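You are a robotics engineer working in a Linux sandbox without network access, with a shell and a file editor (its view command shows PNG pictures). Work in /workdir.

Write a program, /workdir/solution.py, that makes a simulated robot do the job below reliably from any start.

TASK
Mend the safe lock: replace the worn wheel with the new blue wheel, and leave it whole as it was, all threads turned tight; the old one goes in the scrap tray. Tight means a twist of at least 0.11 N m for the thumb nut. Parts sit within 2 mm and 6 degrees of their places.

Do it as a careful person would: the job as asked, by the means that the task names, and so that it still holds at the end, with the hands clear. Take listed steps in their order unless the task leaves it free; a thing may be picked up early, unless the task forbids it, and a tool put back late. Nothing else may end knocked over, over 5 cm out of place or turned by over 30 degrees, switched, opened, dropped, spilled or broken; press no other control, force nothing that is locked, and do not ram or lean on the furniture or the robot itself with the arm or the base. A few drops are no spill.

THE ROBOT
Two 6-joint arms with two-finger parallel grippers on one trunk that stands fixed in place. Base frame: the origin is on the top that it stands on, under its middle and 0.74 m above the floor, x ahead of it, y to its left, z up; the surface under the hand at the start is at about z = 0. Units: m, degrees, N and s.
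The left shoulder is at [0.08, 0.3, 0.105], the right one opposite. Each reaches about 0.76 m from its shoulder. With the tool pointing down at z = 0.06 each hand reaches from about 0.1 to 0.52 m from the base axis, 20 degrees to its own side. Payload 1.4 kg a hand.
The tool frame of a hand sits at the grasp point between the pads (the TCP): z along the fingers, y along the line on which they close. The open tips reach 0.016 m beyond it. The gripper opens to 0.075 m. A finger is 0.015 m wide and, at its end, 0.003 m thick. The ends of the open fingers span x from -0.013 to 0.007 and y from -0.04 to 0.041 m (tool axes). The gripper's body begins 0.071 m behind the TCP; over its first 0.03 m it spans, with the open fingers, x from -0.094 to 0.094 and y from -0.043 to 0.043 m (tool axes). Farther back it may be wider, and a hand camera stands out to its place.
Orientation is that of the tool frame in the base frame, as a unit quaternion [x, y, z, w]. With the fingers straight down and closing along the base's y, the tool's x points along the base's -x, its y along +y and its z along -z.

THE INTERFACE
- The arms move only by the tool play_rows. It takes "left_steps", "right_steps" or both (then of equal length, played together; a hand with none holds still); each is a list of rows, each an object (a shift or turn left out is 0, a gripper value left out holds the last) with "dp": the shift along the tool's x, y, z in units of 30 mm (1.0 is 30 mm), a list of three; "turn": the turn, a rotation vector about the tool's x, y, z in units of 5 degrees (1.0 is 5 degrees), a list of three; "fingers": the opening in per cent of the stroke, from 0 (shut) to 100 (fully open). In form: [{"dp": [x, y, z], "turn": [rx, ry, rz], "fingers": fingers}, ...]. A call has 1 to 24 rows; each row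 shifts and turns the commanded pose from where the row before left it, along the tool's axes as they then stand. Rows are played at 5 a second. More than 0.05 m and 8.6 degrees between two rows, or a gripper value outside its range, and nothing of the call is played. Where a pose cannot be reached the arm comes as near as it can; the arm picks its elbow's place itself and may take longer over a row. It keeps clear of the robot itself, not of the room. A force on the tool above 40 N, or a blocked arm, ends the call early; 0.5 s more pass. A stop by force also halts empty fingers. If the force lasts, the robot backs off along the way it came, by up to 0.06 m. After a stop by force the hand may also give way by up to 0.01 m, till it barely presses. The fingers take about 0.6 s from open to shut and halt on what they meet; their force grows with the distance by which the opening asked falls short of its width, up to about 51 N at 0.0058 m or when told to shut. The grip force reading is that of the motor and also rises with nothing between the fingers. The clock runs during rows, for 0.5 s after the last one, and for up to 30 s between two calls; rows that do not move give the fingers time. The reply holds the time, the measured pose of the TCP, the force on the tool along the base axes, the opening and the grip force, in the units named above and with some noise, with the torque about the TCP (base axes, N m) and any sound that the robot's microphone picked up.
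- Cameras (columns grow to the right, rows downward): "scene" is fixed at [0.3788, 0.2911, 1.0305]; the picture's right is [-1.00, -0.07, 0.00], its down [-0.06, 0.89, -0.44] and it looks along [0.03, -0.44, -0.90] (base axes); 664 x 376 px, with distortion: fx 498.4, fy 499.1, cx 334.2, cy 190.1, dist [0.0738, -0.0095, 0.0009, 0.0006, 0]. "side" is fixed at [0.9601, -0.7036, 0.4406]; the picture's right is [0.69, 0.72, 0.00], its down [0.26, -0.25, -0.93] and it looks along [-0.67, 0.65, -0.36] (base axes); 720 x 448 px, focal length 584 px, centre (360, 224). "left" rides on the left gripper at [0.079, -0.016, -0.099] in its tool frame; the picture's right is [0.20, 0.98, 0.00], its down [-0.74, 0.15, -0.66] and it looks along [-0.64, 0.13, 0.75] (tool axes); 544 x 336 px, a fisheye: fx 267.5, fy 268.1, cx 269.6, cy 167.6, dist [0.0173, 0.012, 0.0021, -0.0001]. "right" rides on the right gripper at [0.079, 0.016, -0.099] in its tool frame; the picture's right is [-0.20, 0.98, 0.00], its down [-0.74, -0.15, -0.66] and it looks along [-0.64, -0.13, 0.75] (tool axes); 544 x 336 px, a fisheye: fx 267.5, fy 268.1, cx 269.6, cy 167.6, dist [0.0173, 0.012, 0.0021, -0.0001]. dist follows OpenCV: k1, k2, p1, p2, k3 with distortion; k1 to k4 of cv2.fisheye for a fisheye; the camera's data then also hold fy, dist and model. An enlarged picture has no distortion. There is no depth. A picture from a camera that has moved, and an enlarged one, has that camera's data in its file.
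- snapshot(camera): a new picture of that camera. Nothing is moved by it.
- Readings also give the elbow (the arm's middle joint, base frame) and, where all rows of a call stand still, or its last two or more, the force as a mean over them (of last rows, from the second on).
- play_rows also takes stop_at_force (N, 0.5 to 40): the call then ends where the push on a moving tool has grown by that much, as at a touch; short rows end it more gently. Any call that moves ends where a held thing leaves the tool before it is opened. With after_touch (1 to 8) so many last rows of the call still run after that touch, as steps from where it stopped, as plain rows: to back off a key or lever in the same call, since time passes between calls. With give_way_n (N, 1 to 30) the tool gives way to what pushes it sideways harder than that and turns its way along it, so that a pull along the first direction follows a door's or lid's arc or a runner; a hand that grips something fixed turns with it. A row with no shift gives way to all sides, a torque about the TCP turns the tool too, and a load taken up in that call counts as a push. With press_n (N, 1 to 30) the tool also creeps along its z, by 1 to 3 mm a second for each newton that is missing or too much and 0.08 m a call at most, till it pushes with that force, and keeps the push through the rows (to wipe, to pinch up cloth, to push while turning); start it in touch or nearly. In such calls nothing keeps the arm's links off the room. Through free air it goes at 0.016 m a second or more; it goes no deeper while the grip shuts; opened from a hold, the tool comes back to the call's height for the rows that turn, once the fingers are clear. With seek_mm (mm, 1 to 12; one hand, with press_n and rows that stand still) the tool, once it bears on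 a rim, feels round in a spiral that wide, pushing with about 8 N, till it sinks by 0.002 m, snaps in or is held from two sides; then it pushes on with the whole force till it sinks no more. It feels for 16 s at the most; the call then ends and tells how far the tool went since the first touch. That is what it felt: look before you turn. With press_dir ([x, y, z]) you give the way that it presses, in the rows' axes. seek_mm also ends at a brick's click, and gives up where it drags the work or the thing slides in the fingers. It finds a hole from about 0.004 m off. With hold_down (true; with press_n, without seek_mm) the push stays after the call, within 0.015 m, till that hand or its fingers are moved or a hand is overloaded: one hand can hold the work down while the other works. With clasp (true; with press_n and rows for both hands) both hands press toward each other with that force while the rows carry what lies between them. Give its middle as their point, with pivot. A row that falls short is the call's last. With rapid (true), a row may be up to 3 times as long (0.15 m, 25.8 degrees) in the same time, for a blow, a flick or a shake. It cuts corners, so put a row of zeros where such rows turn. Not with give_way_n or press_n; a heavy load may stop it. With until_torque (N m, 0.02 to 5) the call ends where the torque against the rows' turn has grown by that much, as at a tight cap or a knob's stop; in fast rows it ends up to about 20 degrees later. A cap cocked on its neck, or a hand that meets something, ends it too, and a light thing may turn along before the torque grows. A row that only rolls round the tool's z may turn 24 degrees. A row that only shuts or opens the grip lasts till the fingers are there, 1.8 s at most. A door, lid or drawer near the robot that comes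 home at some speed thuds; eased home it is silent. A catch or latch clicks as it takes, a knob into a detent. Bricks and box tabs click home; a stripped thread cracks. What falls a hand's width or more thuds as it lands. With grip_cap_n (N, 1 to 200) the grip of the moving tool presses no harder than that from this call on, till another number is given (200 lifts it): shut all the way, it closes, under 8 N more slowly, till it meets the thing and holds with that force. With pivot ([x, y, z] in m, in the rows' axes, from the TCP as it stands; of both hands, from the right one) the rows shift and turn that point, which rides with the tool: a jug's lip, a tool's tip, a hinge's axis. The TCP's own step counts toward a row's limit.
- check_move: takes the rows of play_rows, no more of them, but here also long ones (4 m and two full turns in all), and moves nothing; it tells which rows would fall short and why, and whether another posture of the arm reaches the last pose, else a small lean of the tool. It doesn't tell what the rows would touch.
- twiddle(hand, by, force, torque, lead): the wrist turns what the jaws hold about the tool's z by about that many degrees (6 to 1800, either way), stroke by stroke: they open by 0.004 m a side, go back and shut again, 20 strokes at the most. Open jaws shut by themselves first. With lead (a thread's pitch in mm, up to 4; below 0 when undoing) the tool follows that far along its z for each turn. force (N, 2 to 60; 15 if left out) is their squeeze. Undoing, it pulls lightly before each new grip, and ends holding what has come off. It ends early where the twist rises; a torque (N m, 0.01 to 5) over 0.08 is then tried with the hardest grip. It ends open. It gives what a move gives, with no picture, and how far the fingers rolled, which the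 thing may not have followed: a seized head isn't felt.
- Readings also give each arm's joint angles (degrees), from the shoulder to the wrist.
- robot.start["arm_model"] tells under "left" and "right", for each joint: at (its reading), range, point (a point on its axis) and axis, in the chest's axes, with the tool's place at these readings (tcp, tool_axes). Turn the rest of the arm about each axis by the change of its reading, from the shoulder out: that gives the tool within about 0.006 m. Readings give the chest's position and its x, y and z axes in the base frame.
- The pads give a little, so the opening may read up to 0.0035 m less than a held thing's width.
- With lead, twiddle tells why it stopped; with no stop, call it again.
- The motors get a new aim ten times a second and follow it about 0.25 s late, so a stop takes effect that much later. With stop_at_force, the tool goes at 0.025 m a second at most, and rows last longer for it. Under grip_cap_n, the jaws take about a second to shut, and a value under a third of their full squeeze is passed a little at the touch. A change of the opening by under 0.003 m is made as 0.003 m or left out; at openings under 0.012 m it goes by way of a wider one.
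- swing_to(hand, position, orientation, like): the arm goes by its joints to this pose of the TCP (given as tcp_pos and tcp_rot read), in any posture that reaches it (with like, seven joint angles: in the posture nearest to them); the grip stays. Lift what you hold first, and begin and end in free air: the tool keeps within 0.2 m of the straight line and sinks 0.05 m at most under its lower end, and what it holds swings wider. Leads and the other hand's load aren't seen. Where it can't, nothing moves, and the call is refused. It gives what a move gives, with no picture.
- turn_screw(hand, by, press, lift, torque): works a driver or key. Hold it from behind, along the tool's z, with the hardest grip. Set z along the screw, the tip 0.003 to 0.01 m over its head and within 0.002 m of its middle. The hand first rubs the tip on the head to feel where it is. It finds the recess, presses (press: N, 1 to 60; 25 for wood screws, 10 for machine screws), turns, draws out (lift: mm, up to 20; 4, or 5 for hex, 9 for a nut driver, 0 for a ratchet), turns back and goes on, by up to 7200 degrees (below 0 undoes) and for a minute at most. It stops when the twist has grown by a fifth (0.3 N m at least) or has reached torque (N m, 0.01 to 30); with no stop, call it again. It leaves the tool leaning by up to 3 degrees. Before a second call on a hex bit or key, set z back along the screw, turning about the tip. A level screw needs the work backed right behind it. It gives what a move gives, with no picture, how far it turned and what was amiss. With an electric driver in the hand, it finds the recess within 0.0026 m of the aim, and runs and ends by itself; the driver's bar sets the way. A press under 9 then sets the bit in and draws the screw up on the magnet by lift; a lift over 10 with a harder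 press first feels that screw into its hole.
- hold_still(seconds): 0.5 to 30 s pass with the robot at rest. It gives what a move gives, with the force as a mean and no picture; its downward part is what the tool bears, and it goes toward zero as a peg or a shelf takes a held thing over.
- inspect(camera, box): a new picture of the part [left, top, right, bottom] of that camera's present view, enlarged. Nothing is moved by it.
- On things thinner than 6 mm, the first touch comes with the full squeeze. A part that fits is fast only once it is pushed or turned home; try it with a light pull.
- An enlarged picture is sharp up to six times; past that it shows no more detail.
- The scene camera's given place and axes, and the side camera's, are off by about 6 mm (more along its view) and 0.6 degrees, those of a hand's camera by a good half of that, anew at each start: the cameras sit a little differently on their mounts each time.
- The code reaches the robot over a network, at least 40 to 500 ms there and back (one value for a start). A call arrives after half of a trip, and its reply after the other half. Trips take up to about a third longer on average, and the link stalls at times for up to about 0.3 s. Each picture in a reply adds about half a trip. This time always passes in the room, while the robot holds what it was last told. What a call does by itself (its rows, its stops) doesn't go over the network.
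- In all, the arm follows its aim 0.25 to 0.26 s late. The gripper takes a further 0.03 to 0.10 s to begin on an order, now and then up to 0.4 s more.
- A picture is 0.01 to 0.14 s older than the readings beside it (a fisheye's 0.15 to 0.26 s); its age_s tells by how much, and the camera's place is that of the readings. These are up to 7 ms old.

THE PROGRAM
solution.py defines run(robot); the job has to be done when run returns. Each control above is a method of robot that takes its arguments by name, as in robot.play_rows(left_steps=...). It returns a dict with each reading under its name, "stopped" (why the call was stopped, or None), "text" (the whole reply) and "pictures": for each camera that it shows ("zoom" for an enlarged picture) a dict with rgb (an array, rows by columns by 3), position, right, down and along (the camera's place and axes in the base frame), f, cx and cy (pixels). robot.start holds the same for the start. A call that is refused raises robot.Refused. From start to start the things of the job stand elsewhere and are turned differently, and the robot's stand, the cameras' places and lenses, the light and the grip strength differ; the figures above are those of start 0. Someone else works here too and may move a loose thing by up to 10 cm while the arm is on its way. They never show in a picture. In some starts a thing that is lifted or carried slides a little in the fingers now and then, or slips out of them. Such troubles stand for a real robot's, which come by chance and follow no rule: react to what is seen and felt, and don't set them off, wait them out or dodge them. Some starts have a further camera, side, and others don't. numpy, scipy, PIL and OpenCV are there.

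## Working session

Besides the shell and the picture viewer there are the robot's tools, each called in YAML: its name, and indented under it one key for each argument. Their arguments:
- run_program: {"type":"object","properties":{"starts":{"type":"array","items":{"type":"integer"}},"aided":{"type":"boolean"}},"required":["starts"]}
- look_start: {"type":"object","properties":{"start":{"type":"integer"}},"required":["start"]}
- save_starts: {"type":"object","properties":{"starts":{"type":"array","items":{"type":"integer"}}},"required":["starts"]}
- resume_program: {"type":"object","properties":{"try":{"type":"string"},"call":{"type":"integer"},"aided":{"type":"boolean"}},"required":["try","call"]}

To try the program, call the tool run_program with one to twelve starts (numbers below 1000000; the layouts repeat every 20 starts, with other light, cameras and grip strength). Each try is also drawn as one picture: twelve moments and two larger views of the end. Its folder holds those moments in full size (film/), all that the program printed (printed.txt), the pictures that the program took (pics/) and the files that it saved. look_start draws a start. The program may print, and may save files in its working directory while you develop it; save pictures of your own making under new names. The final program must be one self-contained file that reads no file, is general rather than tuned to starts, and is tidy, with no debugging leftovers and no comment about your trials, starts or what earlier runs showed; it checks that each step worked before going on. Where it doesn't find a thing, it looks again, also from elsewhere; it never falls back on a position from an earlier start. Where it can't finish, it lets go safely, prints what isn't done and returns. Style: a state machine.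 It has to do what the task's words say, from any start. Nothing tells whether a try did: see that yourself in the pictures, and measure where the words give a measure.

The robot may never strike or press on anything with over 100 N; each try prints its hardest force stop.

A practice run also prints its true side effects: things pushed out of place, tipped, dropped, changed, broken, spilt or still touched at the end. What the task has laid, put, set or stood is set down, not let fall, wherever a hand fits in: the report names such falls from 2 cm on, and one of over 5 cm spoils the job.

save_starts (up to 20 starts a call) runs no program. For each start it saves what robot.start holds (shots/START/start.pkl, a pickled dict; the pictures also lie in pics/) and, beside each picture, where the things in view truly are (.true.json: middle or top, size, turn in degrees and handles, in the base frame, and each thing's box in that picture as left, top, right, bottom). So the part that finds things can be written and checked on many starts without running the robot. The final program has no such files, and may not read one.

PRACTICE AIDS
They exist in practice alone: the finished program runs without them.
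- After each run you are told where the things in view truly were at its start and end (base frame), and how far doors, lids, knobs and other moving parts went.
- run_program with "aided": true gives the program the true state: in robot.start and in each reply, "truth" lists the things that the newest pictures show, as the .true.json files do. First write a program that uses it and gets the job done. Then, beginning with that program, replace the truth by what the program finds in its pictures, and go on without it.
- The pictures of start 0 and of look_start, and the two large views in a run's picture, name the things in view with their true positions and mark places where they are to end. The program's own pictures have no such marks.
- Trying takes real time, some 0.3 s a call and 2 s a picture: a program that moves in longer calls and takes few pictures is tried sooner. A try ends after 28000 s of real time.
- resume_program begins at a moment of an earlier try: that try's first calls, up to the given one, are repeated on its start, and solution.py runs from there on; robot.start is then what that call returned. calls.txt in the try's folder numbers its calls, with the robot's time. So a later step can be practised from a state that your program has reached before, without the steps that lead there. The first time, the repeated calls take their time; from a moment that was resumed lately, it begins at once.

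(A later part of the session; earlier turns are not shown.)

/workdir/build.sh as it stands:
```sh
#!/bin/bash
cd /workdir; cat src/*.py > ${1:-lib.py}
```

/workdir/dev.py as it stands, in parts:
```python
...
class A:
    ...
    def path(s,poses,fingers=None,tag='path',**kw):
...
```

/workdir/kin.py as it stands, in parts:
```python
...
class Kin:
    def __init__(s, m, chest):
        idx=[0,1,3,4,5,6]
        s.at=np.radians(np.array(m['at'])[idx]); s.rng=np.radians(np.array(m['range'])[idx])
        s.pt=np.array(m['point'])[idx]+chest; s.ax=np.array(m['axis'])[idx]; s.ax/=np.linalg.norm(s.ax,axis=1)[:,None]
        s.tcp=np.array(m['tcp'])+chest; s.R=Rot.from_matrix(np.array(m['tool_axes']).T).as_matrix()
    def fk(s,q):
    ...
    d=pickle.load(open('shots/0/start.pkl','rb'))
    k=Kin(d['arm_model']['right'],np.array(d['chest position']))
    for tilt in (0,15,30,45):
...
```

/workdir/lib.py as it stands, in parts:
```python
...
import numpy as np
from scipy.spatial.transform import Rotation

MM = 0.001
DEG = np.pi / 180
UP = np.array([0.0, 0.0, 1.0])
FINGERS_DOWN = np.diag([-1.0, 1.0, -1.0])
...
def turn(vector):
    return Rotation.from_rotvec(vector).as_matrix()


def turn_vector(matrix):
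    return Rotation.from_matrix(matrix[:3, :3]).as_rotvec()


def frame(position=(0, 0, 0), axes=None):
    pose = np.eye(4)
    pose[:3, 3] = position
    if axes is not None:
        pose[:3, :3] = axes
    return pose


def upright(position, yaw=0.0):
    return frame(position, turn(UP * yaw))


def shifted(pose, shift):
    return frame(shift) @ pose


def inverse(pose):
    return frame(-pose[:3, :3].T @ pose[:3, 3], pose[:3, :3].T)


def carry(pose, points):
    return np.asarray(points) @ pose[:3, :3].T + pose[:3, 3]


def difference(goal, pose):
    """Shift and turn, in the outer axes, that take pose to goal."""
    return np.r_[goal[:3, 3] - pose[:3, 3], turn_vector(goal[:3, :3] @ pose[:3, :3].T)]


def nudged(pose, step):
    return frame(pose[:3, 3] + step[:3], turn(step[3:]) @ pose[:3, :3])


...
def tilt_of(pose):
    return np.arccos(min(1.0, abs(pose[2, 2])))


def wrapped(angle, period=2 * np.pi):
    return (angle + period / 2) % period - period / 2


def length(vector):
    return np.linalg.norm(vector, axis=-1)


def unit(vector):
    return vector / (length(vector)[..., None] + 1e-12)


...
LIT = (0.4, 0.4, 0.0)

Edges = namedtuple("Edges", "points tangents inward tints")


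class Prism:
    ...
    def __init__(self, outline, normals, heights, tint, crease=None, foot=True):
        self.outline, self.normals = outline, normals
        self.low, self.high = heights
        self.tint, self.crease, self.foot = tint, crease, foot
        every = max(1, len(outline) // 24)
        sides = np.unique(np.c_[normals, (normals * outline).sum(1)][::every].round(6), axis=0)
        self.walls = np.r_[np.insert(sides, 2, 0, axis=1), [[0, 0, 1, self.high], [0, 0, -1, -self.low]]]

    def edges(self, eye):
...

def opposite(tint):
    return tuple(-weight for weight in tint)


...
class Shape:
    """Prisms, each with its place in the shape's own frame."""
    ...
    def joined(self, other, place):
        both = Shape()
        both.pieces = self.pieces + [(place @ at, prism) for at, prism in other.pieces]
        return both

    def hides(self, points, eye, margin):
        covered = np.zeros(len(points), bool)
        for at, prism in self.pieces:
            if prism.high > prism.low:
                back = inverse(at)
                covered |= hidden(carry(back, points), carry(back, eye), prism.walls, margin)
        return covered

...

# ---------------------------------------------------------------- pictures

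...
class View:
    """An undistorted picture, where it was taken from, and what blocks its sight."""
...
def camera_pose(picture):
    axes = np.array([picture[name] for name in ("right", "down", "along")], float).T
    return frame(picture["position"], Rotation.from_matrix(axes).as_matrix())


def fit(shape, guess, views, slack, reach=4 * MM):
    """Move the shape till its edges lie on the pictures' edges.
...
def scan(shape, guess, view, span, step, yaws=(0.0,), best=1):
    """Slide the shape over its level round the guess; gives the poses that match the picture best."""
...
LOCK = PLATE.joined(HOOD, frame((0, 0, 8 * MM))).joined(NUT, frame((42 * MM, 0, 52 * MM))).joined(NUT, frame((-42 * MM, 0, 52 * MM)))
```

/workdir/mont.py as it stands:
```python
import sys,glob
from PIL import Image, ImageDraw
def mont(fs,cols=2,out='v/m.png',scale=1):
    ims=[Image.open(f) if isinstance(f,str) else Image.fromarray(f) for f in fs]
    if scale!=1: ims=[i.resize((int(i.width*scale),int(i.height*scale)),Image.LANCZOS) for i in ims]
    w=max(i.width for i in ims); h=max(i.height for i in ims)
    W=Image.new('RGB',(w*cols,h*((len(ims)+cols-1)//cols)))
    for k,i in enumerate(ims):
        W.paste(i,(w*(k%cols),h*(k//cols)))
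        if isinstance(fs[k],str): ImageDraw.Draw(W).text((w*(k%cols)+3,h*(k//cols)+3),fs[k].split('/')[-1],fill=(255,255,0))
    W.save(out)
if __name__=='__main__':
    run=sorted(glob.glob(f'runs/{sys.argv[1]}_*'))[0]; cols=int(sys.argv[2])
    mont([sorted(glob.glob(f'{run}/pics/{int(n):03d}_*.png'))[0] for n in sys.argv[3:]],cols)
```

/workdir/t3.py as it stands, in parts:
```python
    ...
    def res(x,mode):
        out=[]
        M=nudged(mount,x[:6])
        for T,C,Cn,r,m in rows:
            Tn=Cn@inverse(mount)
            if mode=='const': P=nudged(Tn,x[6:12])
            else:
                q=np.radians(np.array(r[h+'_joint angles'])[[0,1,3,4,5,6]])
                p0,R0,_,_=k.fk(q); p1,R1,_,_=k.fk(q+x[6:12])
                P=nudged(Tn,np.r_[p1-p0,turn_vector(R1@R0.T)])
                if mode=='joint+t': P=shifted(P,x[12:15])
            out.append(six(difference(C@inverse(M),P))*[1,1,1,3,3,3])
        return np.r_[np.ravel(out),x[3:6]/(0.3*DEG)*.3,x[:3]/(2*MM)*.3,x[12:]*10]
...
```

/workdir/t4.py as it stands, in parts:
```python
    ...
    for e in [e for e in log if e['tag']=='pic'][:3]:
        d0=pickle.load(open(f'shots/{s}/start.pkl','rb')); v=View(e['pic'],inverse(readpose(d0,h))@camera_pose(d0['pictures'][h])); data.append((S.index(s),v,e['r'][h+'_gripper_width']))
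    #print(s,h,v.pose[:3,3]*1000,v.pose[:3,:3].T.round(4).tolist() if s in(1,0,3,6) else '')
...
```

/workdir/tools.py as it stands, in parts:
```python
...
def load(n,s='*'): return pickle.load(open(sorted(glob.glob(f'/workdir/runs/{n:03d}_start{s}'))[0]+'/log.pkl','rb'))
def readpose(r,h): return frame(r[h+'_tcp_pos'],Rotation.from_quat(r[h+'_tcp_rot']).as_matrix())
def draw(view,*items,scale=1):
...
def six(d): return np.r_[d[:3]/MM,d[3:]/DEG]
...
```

```bash
cd /workdir
python3 - <<'E'
s=open('/workdir/src/b_vision.py').read()
s=s.replace('''def opposite(tint):''','''class Wedge:
    """A convex body given by its corners; it only blocks the sight."""

    def __init__(self, corners):
        self.walls = np.unique(ConvexHull(np.multiply(corners, MM)).equations.round(6), axis=0) * (1, 1, 1, -1)

    def edges(self, eye):
        return []


class Line:
    """A straight edge that shows from where the camera sits; measures in mm."""

    walls = None

    def __init__(self, start, end, inward, count, tint):
        self.row = np.linspace(start, end, count) * MM, unit(np.subtract(end, start)), np.array(inward), tint

    def edges(self, eye):
        return [self.row]


def opposite(tint):''')
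s=s.replace('''        self.walls = np.r_[np.insert(sides, 2, 0, axis=1), [[0, 0, 1, self.high], [0, 0, -1, -self.low]]]
''','''        lids = [[0, 0, 1, self.high], [0, 0, -1, -self.low]]
        self.walls = np.r_[np.insert(sides, 2, 0, axis=1), lids] if self.high > self.low else None
''')
s=s.replace("            if prism.high > prism.low:\n","            if prism.walls is not None:\n")
s=s.replace('Edges = namedtuple("Edges", "points tangents inward tints")\n\n','')
open('/workdir/src/b_vision.py','w').write(s)
s=open('/workdir/src/a_geometry.py').read()
s=s.replace("from scipy.spatial.transform","from scipy.spatial import ConvexHull\nfrom scipy.spatial.transform")
open('/workdir/src/a_geometry.py','w').write(s)
E
cat > src/d_arm.py <<'E'

# ---------------------------------------------------------------- the arm

TIP = 16.2 * MM
FULL_OPENING = 75 * MM
TURNING_JOINTS = [0, 1, 3, 4, 5, 6]
RUN_UP = np.array([0.7, -1.5, -1.9, 2.3, 1.9, 1.9]) * DEG


def finger_bodies(opening):
    sections = (16.2, -5.5, 2.6), (-11, -40, 7.5), (-52, -95, 25)
    return Shape(*(Wedge([(x, side * (opening / 2 / MM + y), z) for z, back, thick in pair
                          for x in (7, back) for y in (0, thick)])
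                   for side in (-1, 1) for pair in (sections[:2], sections[1:])))


def finger_outlines(opening):
    lines = (((4.5, 0, 16.24), (-3.5, 0, 16.24), (0, 1, 0), 12), ((-6.7, 0, 14.3), (-21.9, 0.11, -2.84), (0, 1, 0), 24),
             ((6.37, 3.26, 13), (6.37, 6.66, -7), (0, -1, 0), 30), ((6.4, 1.2, 16), (6.4, 2, 16), (0, 0, -1), 4))
    out = np.array([0, opening / 2 / MM, 0])
    return Shape(*(Line((out + start) * mirror, (out + end) * mirror, np.multiply(inward, mirror), count, opposite(LIT))
                   for mirror in ((1, 1, 1), (1, -1, 1)) for start, end, inward, count in lines))


def box_round(points, camera, lens):
    """The part of a camera's present view that holds these points."""
    local = carry(inverse(camera), points)
    radius = length(local[:, :2])[:, None] + 1e-9
    if lens.get("model") == "fisheye":
        angle = np.arctan2(radius, local[:, 2:])
        spread = angle * (1 + lens["dist"][0] * angle ** 2 + lens["dist"][1] * angle ** 4)
    else:
        spread = radius / np.maximum(local[:, 2:], 0.01)
        spread *= 1 + lens.get("dist", [0])[0] * np.minimum(spread, 1) ** 2
    pixels = local[:, :2] / radius * spread * lens["f"] + (lens["cx"], lens["cy"])
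    size = np.array(lens["rgb"].shape[1::-1])
    low = np.clip(pixels.min(0), 0, size - 40)
    return [int(edge) for edge in np.r_[low, np.clip(pixels.max(0), low + 40, size)]]


class Arm:
    """One arm with its hand camera. Poses are true ones: what the pictures have taught is applied to the readings."""

    def __init__(self, robot, side):
        self.robot, self.side, self.reply = robot, side, robot.start
        model, chest = robot.start["arm_model"][side], np.array(robot.start["chest position"])
        self.rest = np.array(model["at"])[TURNING_JOINTS] * DEG
        self.limits = np.array(model["range"])[TURNING_JOINTS] * DEG + np.array([1, -1]) * DEG
        self.pivots = np.array(model["point"])[TURNING_JOINTS] + chest
        self.axes = unit(np.array(model["axis"])[TURNING_JOINTS])
        self.tool = frame(model["tcp"] + chest, Rotation.from_matrix(np.array(model["tool_axes"]).T).as_matrix())
        self.lens = robot.start["pictures"][side]
        self.read_mount = self.mount = inverse(self.reading()) @ camera_pose(self.lens)
        self.offsets, self.residue = np.zeros(9), np.zeros(6)
        self.doubt = np.diag(np.r_[np.array([0.8, 0.8, 0.8, 2.5, 2.5, 2]) * DEG, np.array([15, 15, 4]) * MM] ** 2)
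        self.aim, self.aim_known = self.reading(), False
        self.lag = np.array([0, 0, 4 * MM, 0, 0, 0])

    # -- readings and kinematics

    def reading(self):
        return frame(self.reply[self.side + "_tcp_pos"], Rotation.from_quat(self.reply[self.side + "_tcp_rot"]).as_matrix())

    def angles(self):
        return np.array(self.reply[self.side + "_joint angles"])[TURNING_JOINTS] * DEG

    def opening(self):
        return self.reply[self.side + "_gripper_width"]

    def chain(self, angles):
        """The tool's pose as it would be read at these joint angles, and how each joint moves it."""
        pose, pivots, axes = np.eye(4), [], []
        for pivot, axis, swing in zip(self.pivots, self.axes, turn(self.axes * (angles - self.rest)[:, None])):
            pivots.append(carry(pose, pivot))
            axes.append(pose[:3, :3] @ axis)
            pose = pose @ frame(pivot - swing @ pivot, swing)
        pose = pose @ self.tool
        return pose, np.c_[np.cross(axes, pose[:3, 3] - np.array(pivots)), axes].T

    def error_basis(self, angles):
        return np.c_[self.chain(angles)[1], np.eye(6)[:, :3]]

    def corrected(self, reading, angles):
        return nudged(reading, self.error_basis(angles) @ self.offsets + self.residue)

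    def pose(self):
        return self.corrected(self.reading(), self.angles())

    def learn(self, believed, true):
        """Take in that the tool, believed to be at one pose, was seen to be at another."""
        basis = self.error_basis(self.angles())
        surprise = difference(true, believed) + self.residue
        noise = np.diag(np.repeat([1.0 * MM, 0.25 * DEG], 3) ** 2)
        gain = self.doubt @ basis.T @ np.linalg.inv(basis @ self.doubt @ basis.T + noise)
        self.offsets = self.offsets + gain @ surprise
        self.doubt = self.doubt - gain @ basis @ self.doubt
        self.residue = surprise - basis @ gain @ surprise

    def solve(self, goal, seed=None):
        """Joint angles that bring the tool to the goal; out of reach, the tool leans before it falls short."""
        if seed is None:
            away = goal[:2, 3] - self.pivots[0, :2]
            bearing = np.arctan2(away[1], away[0])
            seed = np.array([bearing, 25 * DEG, 80 * DEG, 75 * DEG, 90 * DEG, wrapped(heading(goal) - bearing)])
            seed[[0, 5]] *= np.sign(self.axes[[0, 5], 2])
        angles, weights = np.clip(seed, *self.limits.T), np.repeat([1, 0.02], 3)
        for _ in range(60):
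            pose, slopes = self.chain(angles)
            miss = difference(goal, nudged(pose, np.c_[slopes, np.eye(6)[:, :3]] @ self.offsets + self.residue))
            free = np.ones(6, bool)
            for _ in range(2):
                weighted = slopes * weights[:, None] * free
                step = np.linalg.solve(weighted.T @ weighted + 1e-6 * np.eye(6), weighted.T @ (miss * weights))
                free &= abs(np.clip(angles + step, *self.limits.T) - angles) > 1e-9
            angles = np.clip(angles + step * min(1, 0.25 / (abs(step).max() + 1e-9)), *self.limits.T)
            if abs(step).max() < 1e-4:
                break
        return angles, miss

    def margin(self, goal):
        """The least room, as an angle, that any joint has left at the goal; below 0 if it is out of reach."""
        angles, miss = self.solve(goal)
        short = length(miss[:3]) / 0.05 + length(miss[3:])
        return -short if short > 0.1 * DEG else abs(angles[:, None] - self.limits).min()

    # -- motion

    def play(self, aims, opening=None, **options):
        """Command the tool through these poses, one a row."""
        for first in range(0, len(aims), 24):
            rows = []
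            for aim in aims[first:first + 24]:
                step = inverse(self.aim) @ aim
                rows.append({"dp": (step[:3, 3] / 0.03).tolist(), "turn": (turn_vector(step) / (5 * DEG)).tolist()})
                if opening is not None:
                    rows[-1]["fingers"] = float(np.clip(opening / FULL_OPENING * 100, 0, 100))
                self.aim = aim
            self.reply = self.robot.play_rows(**{self.side + "_steps": rows}, **options)
            if self.reply["stopped"] or options.keys() - {"grip_cap_n"}:
                self.lose_aim()
                return

    def lose_aim(self):
        self.aim, self.aim_known = self.reading(), False

    def line(self, start, goal, stride):
        step = difference(goal, start)
        count = int(np.ceil(max(length(step[:3]) / stride, length(step[3:]) / (7 * DEG), 1e-6)))
        return [nudged(start, step * k / count) for k in range(1, count + 1)]

    def follow(self, postures, stride=25 * MM, **options):
        aims = [self.aim]
        for angles in postures:
            aims += self.line(aims[-1], self.chain(np.clip(angles, *self.limits.T))[0], stride)
        self.play(aims[1:], **options)

    def move(self, *goals, stride=25 * MM, **options):
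        """Go in straight lines through the goals."""
        poses, angles, postures = [self.pose()], self.angles(), []
        for goal in goals:
            poses += self.line(poses[-1], goal, stride)
        for pose in poses[1:]:
            angles = self.solve(pose, angles)[0]
            postures.append(angles)
        self.follow(postures, 45 * MM, **options)

    def ease_to(self, goal):
        """Come down on the goal with every joint running one way, so that its friction acts alike each time."""
        wanted = nudged(goal, -self.lag)
        angles = self.solve(wanted, self.angles())[0]
        self.follow([angles + RUN_UP * share for share in (1, 1, 0.66, 0.33, 0, 0)])
        miss = difference(self.pose(), goal)
        self.lag += miss * (0.5 if self.aim_known else 0.9)
        self.aim_known = True
        return miss

    def settle(self, goal, across=0.8 * MM, along=1.0 * MM, tries=6):
        """Ease to the goal till the readings show the tool there."""
        for attempt in range(tries):
            miss = self.ease_to(goal)
            slack = 1 + 0.15 * attempt
            if length(miss[:2]) < across * slack and abs(miss[2]) < along * slack and length(miss[3:]) < 0.8 * DEG * slack:
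                break
        return miss

    def shift(self, vector, stride=4 * MM, **options):
        """Shift the commanded pose, without regard to where the tool has got to."""
        self.play(self.line(self.aim, shifted(self.aim, vector), stride), **options)

    def grip(self, opening):
        self.play([self.aim], opening)

    # -- sight

    def look(self, points):
        """An enlarged picture of these points from the hand camera, and the tool's pose at it."""
        box = box_round(points, self.pose() @ self.mount, self.lens)
        picture = self.robot.inspect(camera=self.side, box=box)["pictures"]["zoom"]
        tool = self.corrected(camera_pose(picture) @ inverse(self.read_mount), self.angles())
        return View(picture, tool @ self.mount, [(finger_bodies(self.opening()), tool)]), tool

    def find_mount(self):
        """Learn from the open fingertips how the camera sits on the hand."""
        self.reply = self.robot.hold_still(seconds=0.5)
        corners = [(x, y * 52 * MM, z) for x, z in ((10 * MM, 25 * MM), (-15 * MM, -5 * MM)) for y in (-1, 1)]
        box = box_round(np.array(corners), self.mount, self.lens)
        picture = self.robot.inspect(camera=self.side, box=box)["pictures"]["zoom"]
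        self.read_mount = inverse(self.reading()) @ camera_pose(picture)
        view, tips = View(picture, self.read_mount), finger_outlines(self.opening())
        guess = scan(tips, np.eye(4), view, 14 * MM, 0.8 * MM)[0]
        match = fit(tips, guess, [view], (4, 4, 4, 0.15, 0.15, 0.15), 2.5 * MM)
        if match.share > 0.85:
            self.mount = inverse(match.pose) @ self.read_mount
        return match.share > 0.85


def heading(tool):
    """The way that the hand camera looks, seen from above."""
    return np.arctan2(-tool[0, 1], tool[1, 1])


def tool_at(tips, yaw, lean=0.0):
    """The tool's pose with the fingertips' middle at this point, leaning about the line on which they close."""
    axes = turn(UP * yaw) @ turn((0, -lean, 0)) @ FINGERS_DOWN
    return frame(tips - axes[:, 2] * TIP, axes)

E
./build.sh
cat > dbg.py <<'E'
import sys; sys.path.insert(0,'/workdir')
from tools import *
import lib
LOG=[]
def keep(tag,**k): LOG.append(dict(tag=tag,**k)); pickle.dump(LOG,open('log.pkl','wb'))
def truth(robot,cam='scene'):
    return {t['name']+str(i):(t.get('centre'),t.get('yaw'),t.get('tilt')) for i,t in enumerate(robot.snapshot(camera=cam)['truth']) if not any(w in t['name'] for w in('box','leaflet','scrap'))}
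def brief(a,tag):
    r=a.reply; extra={k:v for k,v in r.items() if not k.startswith(('right','left','chest')) and k not in('pictures','text','t','truth','stopped')}
    P=a.pose(); print(tag,r['t'],'tips',carry(P,(0,0,TIP))/MM,'head',round(heading(P)/DEG,1),'tilt',round(tilt_of(P)/DEG,1),'w',round(a.opening()/MM,1),'F',r[a.side+'_force'],r[a.side+'_moment'],r['stopped'] or '',extra or '')
E
cat > solution.py <<'E'
import sys; sys.path.insert(0,'/workdir')
from dbg import *
def run(robot):
    L=upright((0.3,0.08,0),-90*DEG); a=Arm(robot,'left')
    a.move(shifted(a.pose(),(-0.04,0,0)))
    print(a.find_mount(),six(difference(a.mount,a.read_mount)))
    corners=carry(L,np.array([(x,y,0) for x in(-.1,.1) for y in(-.06,.06)]+[(0.06,0,.07)]))
    def see(first=False,shape=LOCK):
        v,T=a.look(corners)
        g=scan(shape,L,v,0.03,0.002,np.arange(-6,7,3)*DEG)[0] if first else L
        m=fit(shape,g,[v],(20,20,20,6,6,6),6*MM if first else 4*MM)
        true=L@inverse(m.pose)@T; print('see',round(m.share,2),six(difference(true,T)),'fk',six(difference(a.chain(a.angles())[0],a.reading())))
        a.learn(T,true)
    a.move(tool_at(carry(L,(-.04,0,.105)),-90*DEG)); see(True)
    a.move(tool_at(carry(L,(-.02,0,.09)),-30*DEG)); see()
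    nut=carry(L,(-.042,0,0)); yaw=-60*DEG
    a.move(tool_at(nut+UP*.08,yaw),opening=.038); 
    print(six(a.settle(tool_at(nut+UP*.070,yaw)))); see()
    print(six(a.settle(tool_at(nut+UP*.056,yaw)))); see(); brief(a,'at nut')
    for i in range(5):
        a.reply=robot.twiddle(hand='left',by=-360,force=25,lead=-1.0,**({'torque':0.5} if i==0 else {})); brief(a,'tw')
        if i==0: print(a.reply['text'])
        else: print([l for l in a.reply['text'].split('\n') if not l.startswith(('left_','right_','chest','t:'))])
        print(truth(robot,'left'))
        if a.opening()<0.028: break
E
```

```text
(no output)
```

run_program:
  starts: [1]
  aided: true

```text
start 1: the program ran to its end; ended at 136 s after 17 calls; force stops 0; side effects: sl hood is still touched; sl nut0 is still touched; picture: runs/008_start1/film.png
truly, at the start (base frame, m): blue wheel middle [0.25, 0.3, 0.016], turned -90.0 degrees; lock hood middle [0.3, 0.08, 0.03], turned -90.0 degrees; thumb nut middle [0.3, 0.122, 0.058], turned -90.0 degrees; thumb nut middle [0.3, 0.038, 0.058], turned -90.0 degrees; scrap top [0.27, -0.22, 0.004], turned -90.0 degrees; scrap tray middle [0.27, -0.22, 0.015], turned -90.0 degrees; leaflet middle [0.554, -0.043, 0.133], turned -80.0 degrees; relocker box middle [0.66, -0.42, 0.035], turned -90.0 degrees; dial ring box middle [0.66, 0.56, 0.055], turned -89.0 degrees
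truly, at the end (base frame, m): blue wheel middle [0.25, 0.3, 0.016], turned -90.0 degrees; lock hood middle [0.3, 0.08, 0.03], turned -90.0 degrees; thumb nut middle [0.3, 0.122, 0.058], turned 89.0 degrees; thumb nut middle [0.3, 0.038, 0.058], turned -90.0 degrees; scrap top [0.27, -0.22, 0.004], turned -90.0 degrees; scrap tray middle [0.27, -0.22, 0.015], turned -90.0 degrees; leaflet middle [0.554, -0.043, 0.133], turned -80.0 degrees; relocker box middle [0.66, -0.42, 0.035], turned -90.0 degrees
True [ 2.58  0.59 -2.44  0.08  0.07 -0.11]
see 0.96 [ -3.56 -10.13  -0.09  -2.62  -2.21  -2.34] fk [-0.15 -0.2  -0.12  0.01  0.06 -0.04]
see 0.91 [ 0.41  0.02  0.66 -0.07 -0.01 -0.97] fk [0.22 0.11 0.01 0.05 0.03 0.07]
[ 0.37  0.52 -0.13  0.34 -0.55  0.11]
see 0.94 [-0.24 -0.32  0.61  0.13 -0.09  0.56] fk [ 0.02  0.11  0.31  0.01 -0.03 -0.02]
[-0.49  0.03 -1.03  0.17  0.19  0.23]
see 0.95 [-0.13  0.51 -0.64  0.04  0.01 -0.01] fk [ 0.3   0.28 -0.05 -0.06 -0.03  0.02]
at nut 16.6 tips [299.32 122.59  54.34] head -59.8 tilt 0.3 w 38.1 F [-0.5, -0.3, 0.3] [0.03, -0.03, 0.0]  
tw 87.5 tips [301.29 121.28  53.28] head 64.4 tilt 1.0 w 74.5 F [0.2, 0.6, 0.8] [-0.01, 0.03, -0.02]  {'fingers rolled': -168.0, 'strokes': 4}
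t: 87.5
left_tcp_pos: [0.3049, 0.1286, 0.0671]
left_tcp_rot: [-0.553, 0.833, 0.021, -0.006]
left_force: [0.2, 0.6, 0.8]
left_mean force: [-0.07, -0.16, -0.11]
left_moment: [-0.01, 0.03, -0.02]
left_gripper_width: 0.0745
left_grip_force: 0.1
left_joint angles: [26.9, 8.2, 0.0, 109.0, 65.3, 90.6, 94.1]
left_elbow: [0.1111, 0.2739, 0.366]
right_tcp_pos: [0.3974, -0.2947, 0.1209]
right_tcp_rot: [0.003, 1.0, 0.005, -0.013]
right_force: [0.3, 0.2, 0.7]
right_mean force: [-0.05, -0.01, 0.17]
right_moment: [0.02, -0.06, 0.0]
right_gripper_width: 0.0751
right_grip_force: 0.0
right_joint angles: [0.5, 26.1, 0.0, 73.6, 81.8, 89.4, 0.8]
right_elbow: [0.1961, -0.2991, 0.3421]
chest position: [0.0001, -0.0, 0.1051]
chest axes: [[1.0, 0.0, 0.0], [0.0, 1.0, 0.0], [0.0, 0.0, 1.0]]
fingers rolled: -168.0
strokes: 4
{'blue wheel0': ([0.25, 0.3, 0.016], -90.0, 0), 'lock hood1': ([0.3, 0.08, 0.03], -90.0, 0), 'thumb nut2': ([0.3, 0.122, 0.058], 77.0, 0), 'thumb nut3': ([0.3, 0.038, 0.058], -90.0, 0)}
tw 135.4 tips [301.12 122.4   51.83] head 12.3 tilt 2.4 w 24.8 F [-1.4, 0.2, 0.1] [0.12, 0.0, -0.21] the grip shut on nothing {'fingers rolled': 0.0, 'strokes': 0}
['fingers rolled: 0.0', 'strokes: 0', 'stopped: the grip shut on nothing']
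{'blue wheel0': ([0.25, 0.3, 0.016], -90.0, 0), 'lock hood1': ([0.3, 0.08, 0.03], -90.0, 0), 'thumb nut2': ([0.3, 0.122, 0.058], 89.0, 0), 'thumb nut3': ([0.3, 0.038, 0.058], -90.0, 0)}
```

```bash
cd /workdir
python3 - <<'E'
s=open('/workdir/src/d_arm.py').read()
a=s.index("    def lose_aim(self):"); b=s.index("    def grip(self, opening):")
s=s[:a]+'''    def lose_aim(self):
        """After a call that left the command somewhere unknown, go on from where the tool is."""
        self.aim, self.goal, self.aim_known = self.reading(), self.pose(), False
        self.posture, self.running = self.angles(), np.zeros(6)

    def line(self, start, goal, stride, swing=7 * DEG):
        step = difference(goal, start)
        count = int(np.ceil(max(length(step[:3]) / stride, length(step[3:]) / swing, 1e-6)))
        return [nudged(start, step * k / count) for k in range(1, count + 1)]

    def follow(self, postures, **options):
        """Run through joint postures, leading each joint by what its friction holds it back."""
        aims = [self.aim]
        for angles in postures:
            self.running = np.clip(self.running + (angles - self.posture) / (0.15 * DEG), -1, 1)
            self.posture = angles
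            led = np.clip(angles + self.running * self.drag + self.droop, *self.limits.T)
            aims += self.line(aims[-1], self.chain(led)[0], 48 * MM, 8.5 * DEG)
        self.play(aims[1:], **options)

    def move(self, *goals, stride=25 * MM, swing=6.5 * DEG, **options):
        """Go in straight lines through the goals."""
        postures = [self.posture]
        for goal in goals:
            for pose in self.line(self.goal, goal, stride, swing):
                postures.append(self.solve(pose, postures[-1])[0])
            self.goal = goal
        self.follow(postures[1:], **options)

    def shift(self, vector, stride=4 * MM, **options):
        self.move(shifted(self.goal, vector), stride=stride, **options)

    def joint_miss(self):
        """How far each joint is short of the posture that it was sent to."""
        wanted, slopes = self.chain(self.posture)
        return np.linalg.lstsq(slopes, difference(wanted, self.reading()), rcond=1e-2)[0]

    def ease_to(self, goal, run_up=RUN_UP):
        """Come down on the goal with every joint running one way, so that its friction acts alike each time."""
        angles, self.goal = self.solve(goal, self.posture)[0], goal
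        self.follow([angles + run_up * share for share in (1, 1, 0.66, 0.33, 0, 0)])

    def find_friction(self):
        """Approach the present pose from two sides to learn how far the joints trail and droop."""
        misses = []
        for way in (-1, 1) * 2:
            self.ease_to(self.goal, 1.6 * way * RUN_UP)
            misses.append(self.joint_miss())
        trail = (misses[0] + misses[2] - misses[1] - misses[3]) / 4 * np.sign(RUN_UP)
        self.drag = np.clip(self.drag + trail, 0.1 * DEG, 1.5 * DEG)
        self.droop = self.droop + np.mean(misses, 0)
        self.aim_known = True

    def settle(self, goal, across=0.8 * MM, along=1.0 * MM, tries=6):
        """Ease to the goal, in free air, till the readings show the tool there."""
        for attempt in range(tries):
            self.ease_to(goal)
            self.droop = self.droop + self.joint_miss() * (0.4 if self.aim_known else 0.9)
            self.aim_known = True
            miss = difference(self.pose(), goal) / (1 + 0.15 * attempt)
            if length(miss[:2]) < across and abs(miss[2]) < along:
                break
        return difference(self.pose(), goal)

'''+s[b:]
s=s.replace('''        self.aim, self.aim_known = self.reading(), False
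        self.lag = np.array([0, 0, 4 * MM, 0, 0, 0])
''','''        self.drag, self.droop = np.array([0.25, 0.45, 0.4, 0.55, 0.6, 0.45]) * DEG, np.zeros(6)
        self.lose_aim()
''')
s=s.replace("RUN_UP = np.array([0.7, -1.5, -1.9, 2.3, 1.9, 1.9]) * DEG","RUN_UP = np.array([0.45, -0.8, -1.0, 1.2, 1.0, 1.0]) * DEG")
s=s.replace('''        self.residue = surprise - basis @ gain @ surprise
''','''        self.residue = surprise - basis @ gain @ surprise
        self.goal = self.corrected(self.chain(self.posture)[0], self.posture)
''')
open('/workdir/src/d_arm.py','w').write(s)
E
./build.sh
cat > solution.py <<'E'
import sys; sys.path.insert(0,'/workdir')
from dbg import *
def run(robot):
    a=Arm(robot,'right'); rng=np.random.default_rng(0)
    P=np.array([0.36,-0.33,0.07]); a.move(tool_at(P,0))
    a.find_friction(); print('drag',a.drag/DEG,'droop',a.droop/DEG)
    E=[];D=[];U=[]
    for i in range(8):
        g=tool_at(P+rng.uniform(-2,2,3)*MM,0); E.append(six(a.settle(g,tries=1)))
        if i%2:
            a.shift(-UP*.015); D.append(six(difference(a.pose(),a.goal))); a.shift(UP*.015); U.append(six(difference(a.pose(),a.goal)))
    for n,X in (('settle',E),('down',D),('up',U)): print(n,np.mean(X,0),np.std(X,0))
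    E=[]
    for y in (30,60,90,60,30,0,-30,-60,-90,0):
        a.move(tool_at(P,y*DEG)); E.append(six(difference(a.pose(),a.goal)))
    print('roll',np.mean(E,0),np.std(E,0),np.abs(E).max(0))
    for Q in ((.25,-.4,.05),(.45,-.35,.04),(.36,-.33,.07)):
        a.move(tool_at(np.array(Q),0)); print('far',six(difference(a.pose(),a.goal)))
E
```

```text
(no output)
```

run_program:
  starts: [1,25,47]

```text
start 1: the program ran to its end; ended at 58 s after 34 calls; force stops 0; side effects: none; picture: runs/009_start1/film.png
truly, at the start (base frame, m): blue wheel middle [0.25, 0.3, 0.016], turned -90.0 degrees; lock hood middle [0.3, 0.08, 0.03], turned -90.0 degrees; thumb nut middle [0.3, 0.122, 0.058], turned -90.0 degrees; thumb nut middle [0.3, 0.038, 0.058], turned -90.0 degrees; scrap top [0.27, -0.22, 0.004], turned -90.0 degrees; scrap tray middle [0.27, -0.22, 0.015], turned -90.0 degrees; leaflet middle [0.554, -0.043, 0.133], turned -80.0 degrees; relocker box middle [0.66, -0.42, 0.035], turned -90.0 degrees; dial ring box middle [0.66, 0.56, 0.055], turned -89.0 degrees
truly, at the end (base frame, m): blue wheel middle [0.25, 0.3, 0.016], turned -90.0 degrees; lock hood middle [0.3, 0.08, 0.03], turned -90.0 degrees; thumb nut middle [0.3, 0.122, 0.058], turned -90.0 degrees; thumb nut middle [0.3, 0.038, 0.058], turned -90.0 degrees; scrap top [0.27, -0.22, 0.004], turned -90.0 degrees; scrap tray middle [0.27, -0.22, 0.015], turned -90.0 degrees; relocker box middle [0.66, -0.42, 0.035], turned -90.0 degrees; leaflet middle [0.554, -0.043, 0.133], turned -80.0 degrees; dial ring box middle [0.66, 0.56, 0.055], turned -89.0 degrees
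drag [0.38 0.86 0.51 0.45 0.75 0.66] droop [ 0.2  -0.14 -0.03  0.07  0.14  0.23]
settle [-0.15  0.    0.06  0.01  0.07  0.  ] [0.67 0.34 0.59 0.16 0.15 0.14]
down [-0.05 -0.24  0.67 -0.    0.03  0.09] [0.59 0.11 0.49 0.08 0.05 0.1 ]
up [-0.23 -0.39  0.72  0.2  -0.09  0.06] [0.13 0.52 0.34 0.12 0.22 0.1 ]
roll [ 0.09  1.37  0.98  0.35 -0.07 -0.02] [0.74 1.08 1.19 0.11 0.32 0.27] [1.3  3.5  2.7  0.55 0.5  0.45]
far [ 0.8   0.7   1.6   0.23 -0.57 -0.11]
far [ 1.8   2.2   3.    0.46 -0.23 -0.11]
far [ 2.7   2.8   3.9   0.34 -1.03 -0.34]

start 25: the program ran to its end; ended at 65 s after 34 calls; force stops 0; side effects: none; picture: runs/009_start25/film.png
truly, at the start (base frame, m): blue wheel middle [0.25, 0.3, 0.016], turned -90.0 degrees; lock hood middle [0.3, 0.08, 0.03], turned -90.0 degrees; thumb nut middle [0.3, 0.122, 0.058], turned -90.0 degrees; thumb nut middle [0.3, 0.038, 0.058], turned -90.0 degrees; scrap top [0.27, -0.22, 0.004], turned -90.0 degrees; leaflet middle [0.497, 0.198, 0.133], turned -84.0 degrees; scrap tray middle [0.27, -0.22, 0.015], turned -90.0 degrees; relocker box middle [0.66, -0.42, 0.035], turned -90.0 degrees; dial ring box middle [0.66, 0.56, 0.055], turned -89.0 degrees
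truly, at the end (base frame, m): blue wheel middle [0.25, 0.3, 0.016], turned -90.0 degrees; lock hood middle [0.3, 0.08, 0.03], turned -90.0 degrees; thumb nut middle [0.3, 0.122, 0.058], turned -90.0 degrees; thumb nut middle [0.3, 0.038, 0.058], turned -90.0 degrees; scrap top [0.27, -0.22, 0.004], turned -90.0 degrees; leaflet middle [0.497, 0.198, 0.133], turned -84.0 degrees; scrap tray middle [0.27, -0.22, 0.015], turned -90.0 degrees; relocker box middle [0.66, -0.42, 0.035], turned -90.0 degrees; dial ring box middle [0.66, 0.56, 0.055], turned -89.0 degrees
drag [0.38 0.72 0.58 0.62 0.68 0.72] droop [ 0.11  0.11 -0.22  0.14  0.    0.02]
settle [ 0.17 -0.11 -0.07  0.07  0.01  0.09] [0.48 0.65 1.35 0.11 0.17 0.19]
down [ 0.45 -0.69  0.47  0.06  0.03  0.09] [0.6  0.31 0.7  0.1  0.15 0.15]
up [ 0.35 -0.56  0.05  0.26  0.23  0.09] [0.68 0.37 0.41 0.05 0.14 0.1 ]
roll [ 0.6   1.45  0.42  0.33  0.14 -0.27] [1.21 0.56 0.44 0.1  0.28 0.36] [2.4  2.5  1.3  0.46 0.46 0.67]
far [ 1.8   1.3   1.5   0.34 -0.23  0.  ]
far [ 0.4   4.8   1.6   0.46 -0.11 -0.23]
far [ 5.    2.5   0.6   0.34 -0.69 -0.34]

start 47: the program ran to its end; ended at 62 s after 34 calls; force stops 0; side effects: none; picture: runs/009_start47/film.png
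truly, at the start (base frame, m): blue wheel middle [0.25, 0.3, 0.016], turned -90.0 degrees; lock hood middle [0.3, 0.08, 0.03], turned -90.0 degrees; thumb nut middle [0.3, 0.122, 0.058], turned -90.0 degrees; thumb nut middle [0.3, 0.038, 0.058], turned -90.0 degrees; scrap top [0.27, -0.22, 0.004], turned -90.0 degrees; scrap tray middle [0.27, -0.22, 0.015], turned -90.0 degrees; leaflet middle [0.568, 0.126, 0.133], turned -74.0 degrees; relocker box middle [0.66, -0.42, 0.035], turned -90.0 degrees; dial ring box middle [0.66, 0.56, 0.055], turned -89.0 degrees
truly, at the end (base frame, m): blue wheel middle [0.25, 0.3, 0.016], turned -90.0 degrees; lock hood middle [0.3, 0.08, 0.03], turned -90.0 degrees; thumb nut middle [0.3, 0.122, 0.058], turned -90.0 degrees; thumb nut middle [0.3, 0.038, 0.058], turned -90.0 degrees; scrap top [0.27, -0.22, 0.004], turned -90.0 degrees; scrap tray middle [0.27, -0.22, 0.015], turned -90.0 degrees; leaflet middle [0.568, 0.126, 0.133], turned -74.0 degrees; relocker box middle [0.66, -0.42, 0.035], turned -90.0 degrees; dial ring box middle [0.66, 0.56, 0.055], turned -89.0 degrees
drag [0.34 0.92 0.49 0.62 0.59 0.42] droop [ 0.19 -0.13  0.05 -0.19  0.06  0.13]
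settle [ 0.12 -0.05 -0.04  0.01  0.06  0.04] [0.56 0.61 1.57 0.15 0.16 0.15]
down [-0.25 -0.04  0.35  0.09  0.06  0.11] [0.24 0.41 0.48 0.12 0.13 0.11]
up [-0.83 -0.14  2.05  0.26 -0.26  0.11] [0.39 0.43 0.95 0.05 0.19 0.08]
roll [-0.53  1.78  0.72  0.55 -0.29 -0.15] [1.01 0.8  1.72 0.09 0.39 0.15] [2.1  2.9  2.7  0.73 0.73 0.45]
far [ 0.1  -0.2   1.6   0.23 -0.8   0.  ]
far [ 1.1   2.5  -0.3   0.69 -0.11  0.11]
far [-0.6   0.3   0.3   0.69 -0.57  0.  ]
```

```bash
cd /workdir
cat >> dbg.py <<'E'
def setup(robot,L,side='left',state=None):
    a=Arm(robot,side)
    corners=carry(L,np.array([(x,y,0) for x in(-.1,.1) for y in(-.06,.06)]+[(0.06,0,.07)]))
    def see(shape=LOCK,first=False,tag='see'):
        v,T=a.look(corners)
        g=scan(shape,L,v,0.03,0.002,np.arange(-6,7,3)*DEG)[0] if first else L
        m=fit(shape,g,[v],(20,20,20,6,6,6),6*MM if first else 4*MM)
        true=L@inverse(m.pose)@T; print(tag,round(m.share,2),m.count,six(difference(true,T)))
        a.learn(T,true); v.pose=true@a.mount; v.blockers=[(finger_bodies(a.opening()),true)]; keep(tag,view=v,tool=true,L=L); return v
    if state:
        a.__dict__.update(pickle.load(open(state,'rb'))); a.reply=robot.start
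    return a,see
def stash(a): pickle.dump({k:v for k,v in a.__dict__.items() if k not in('robot','reply')},open('arm.pkl','wb'))
E
cat > solution.py <<'E'
import sys; sys.path.insert(0,'/workdir')
from dbg import *
def run(robot):
    L=upright((0.3,0.08,0),-90*DEG); a,see=setup(robot,L)
    g=shifted(a.reading(),(-0.04,0,0)); a.reply=robot.swing_to(hand='left',position=g[:3,3].tolist(),orientation=Rotation.from_matrix(g[:3,:3]).as_quat().tolist()); a.lose_aim(); a.aim=g
    a.move(g); print(a.find_mount())
    a.move(tool_at(carry(L,(-.04,0,.105)),-90*DEG)); see(first=True)
    a.move(tool_at(carry(L,(-.02,0,.09)),-30*DEG)); a.find_friction(); see()
    nut=carry(L,(-.042,0,0)); y0,y1=-125*DEG,25*DEG
    a.move(tool_at(nut+UP*.08,y0),opening=.038)
    a.settle(tool_at(nut+UP*.070,y0)); see()
    a.settle(tool_at(nut+UP*.056,y0)); see(); brief(a,'at nut')
    z=.056; base=PLATE.joined(HOOD,frame((0,0,.008)))
    for i in range(14):
        a.grip(0); brief(a,'grip')
        if i==0:
            for k in range(4):
                a.move(tool_at(nut+UP*z,y0+(k+1)*2*DEG)); brief(a,'  turn')
        a.move(tool_at(nut+UP*z,y1),swing=7*DEG); brief(a,'turned')
        a.shift(UP*.005); brief(a,'pull'); up=carry(a.pose(),(0,0,TIP))[2]-z
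        print([v for k,v in truth(robot,'left').items() if 'nut' in k][0])
        if up>.004: a.shift(UP*.01); brief(a,'pull2'); print(truth(robot,'left')); break
        a.shift(-UP*.005); a.grip(.038); brief(a,'open')
        a.move(tool_at(nut+UP*z,y0),swing=7*DEG); brief(a,'back')
        v=see(base); m=fit(NUT,upright(nut+UP*(z-.004)),[v],(.5,.5,3,.5,.5,.01)); print('nut',(m.pose[:3,3]-nut)/MM,m.share); z=m.pose[2,3]+.004
    stash(a)
E
```

```text
(no output)
```

run_program:
  starts: [1]
  aided: true

```text
start 1: the program ran to its end; ended at 238 s after 135 calls; force stops 0; side effects: none; picture: runs/010_start1/film.png
truly, at the start (base frame, m): blue wheel middle [0.25, 0.3, 0.016], turned -90.0 degrees; lock hood middle [0.3, 0.08, 0.03], turned -90.0 degrees; thumb nut middle [0.3, 0.122, 0.058], turned -90.0 degrees; thumb nut middle [0.3, 0.038, 0.058], turned -90.0 degrees; scrap top [0.27, -0.22, 0.004], turned -90.0 degrees; scrap tray middle [0.27, -0.22, 0.015], turned -90.0 degrees; leaflet middle [0.554, -0.043, 0.133], turned -80.0 degrees; relocker box middle [0.66, -0.42, 0.035], turned -90.0 degrees; dial ring box middle [0.66, 0.56, 0.055], turned -89.0 degrees
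truly, at the end (base frame, m): blue wheel middle [0.25, 0.3, 0.016], turned -90.0 degrees; lock hood middle [0.3, 0.08, 0.03], turned -90.0 degrees; thumb nut middle [0.3, 0.122, 0.063], turned -142.0 degrees; thumb nut middle [0.3, 0.038, 0.058], turned -90.0 degrees; scrap top [0.27, -0.22, 0.004], turned -90.0 degrees; scrap tray middle [0.27, -0.22, 0.015], turned -90.0 degrees; leaflet middle [0.554, -0.043, 0.133], turned -80.0 degrees; relocker box middle [0.66, -0.42, 0.035], turned -90.0 degrees
d 24.6 tilt 0.7 w 23.2 F [-0.3, -0.9, 0.2] [-0.13, -0.12, -0.03]  
pull 185.6 tips [300.61 123.68  61.89] head 24.4 tilt 0.6 w 23.2 F [-1.0, -0.6, -7.0] [-0.01, -0.01, -0.09]  
([0.3, 0.122, 0.062], 128.0, 0)
open 187.9 tips [301.55 123.3   61.26] head 24.7 tilt 0.7 w 38.1 F [-0.2, -1.2, 0.7] [0.03, 0.01, -0.03]  
back 193.0 tips [300.22 123.87  62.82] head -125.5 tilt 0.4 w 38.1 F [2.0, -1.0, 0.8] [0.08, 0.01, 0.02]  
see 0.92 258 [-1.06 -0.87 -0.16  0.2  -0.02 -0.36]
nut [ 0.17  0.44 56.22] 0.8495575221238938
grip 194.6 tips [298.9  123.1   62.93] head -125.9 tilt 0.6 w 23.2 F [2.1, -0.3, -0.1] [0.02, 0.1, -0.01]  
turned 199.6 tips [299.42 121.57  62.77] head 24.8 tilt 0.4 w 23.2 F [3.8, -4.5, 1.5] [0.37, 0.18, -0.01]  
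pull 200.6 tips [298.31 122.23  63.2 ] head 24.7 tilt 0.3 w 23.2 F [-0.1, -1.7, -8.2] [0.13, 0.11, -0.06]  
([0.3, 0.122, 0.062], -81.0, 0)
open 202.8 tips [299.18 121.49  62.48] head 24.8 tilt 0.3 w 38.1 F [0.0, 0.2, 1.1] [-0.03, 0.02, 0.01]  
back 207.9 tips [298.81 122.4   62.53] head -125.7 tilt 0.6 w 38.1 F [3.1, -1.5, 1.0] [-0.01, 0.02, 0.03]  
see 0.94 264 [ 0.09 -0.64  0.92 -0.17 -0.14  0.6 ]
nut [ 0.17  0.41 56.52] 0.8303571428571429
grip 209.2 tips [298.67 121.95  63.3 ] head -125.2 tilt 0.6 w 23.2 F [2.4, -0.5, -0.7] [0.02, 0.04, 0.03]  
turned 214.3 tips [300.05 121.15  63.34] head 24.7 tilt 0.3 w 23.2 F [2.7, -3.4, 2.4] [0.25, 0.15, -0.04]  
pull 215.3 tips [298.96 122.12  63.75] head 24.7 tilt 0.2 w 23.2 F [-2.0, -1.6, -8.5] [0.08, 0.02, -0.06]  
([0.3, 0.122, 0.062], 68.0, 0)
open 217.6 tips [299.71 121.45  63.02] head 24.8 tilt 0.3 w 38.1 F [1.5, -0.6, 0.9] [0.02, 0.0, 0.0]  
back 222.7 tips [299.39 122.34  63.06] head -125.5 tilt 0.4 w 38.1 F [3.7, -2.3, 0.3] [0.0, 0.07, 0.01]  
see 0.95 262 [ 0.76  1.41 -0.92  0.02  0.15 -0.23]
nut [ 0.12  0.37 56.76] 0.8849557522123894
grip 224.1 tips [299.37 123.03  61.94] head -125.8 tilt 0.3 w 23.2 F [1.7, -0.3, 0.2] [-0.03, 0.07, 0.03]  
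turned 229.1 tips [300.94 122.95  61.88] head 24.6 tilt 0.5 w 23.2 F [0.5, 0.5, -0.3] [0.0, 0.03, -0.04]  
pull 230.1 tips [299.96 123.51  62.33] head 24.7 tilt 0.3 w 23.2 F [-0.2, -0.7, -7.5] [-0.01, 0.06, -0.01]  
([0.3, 0.122, 0.063], -142.0, 0)
open 232.4 tips [300.3  123.18  60.96] head 24.8 tilt 0.4 w 38.1 F [0.1, 0.0, 1.4] [0.0, 0.0, -0.02]  
back 237.5 tips [300.   122.59  64.32] head -125.6 tilt 0.7 w 38.1 F [1.5, -1.7, 0.3] [-0.01, 0.02, -0.02]  
see 0.93 261 [-0.95 -0.91  0.   -0.   -0.14 -0.22]
nut [ 0.13  0.43 57.16] 0.831858407079646
```

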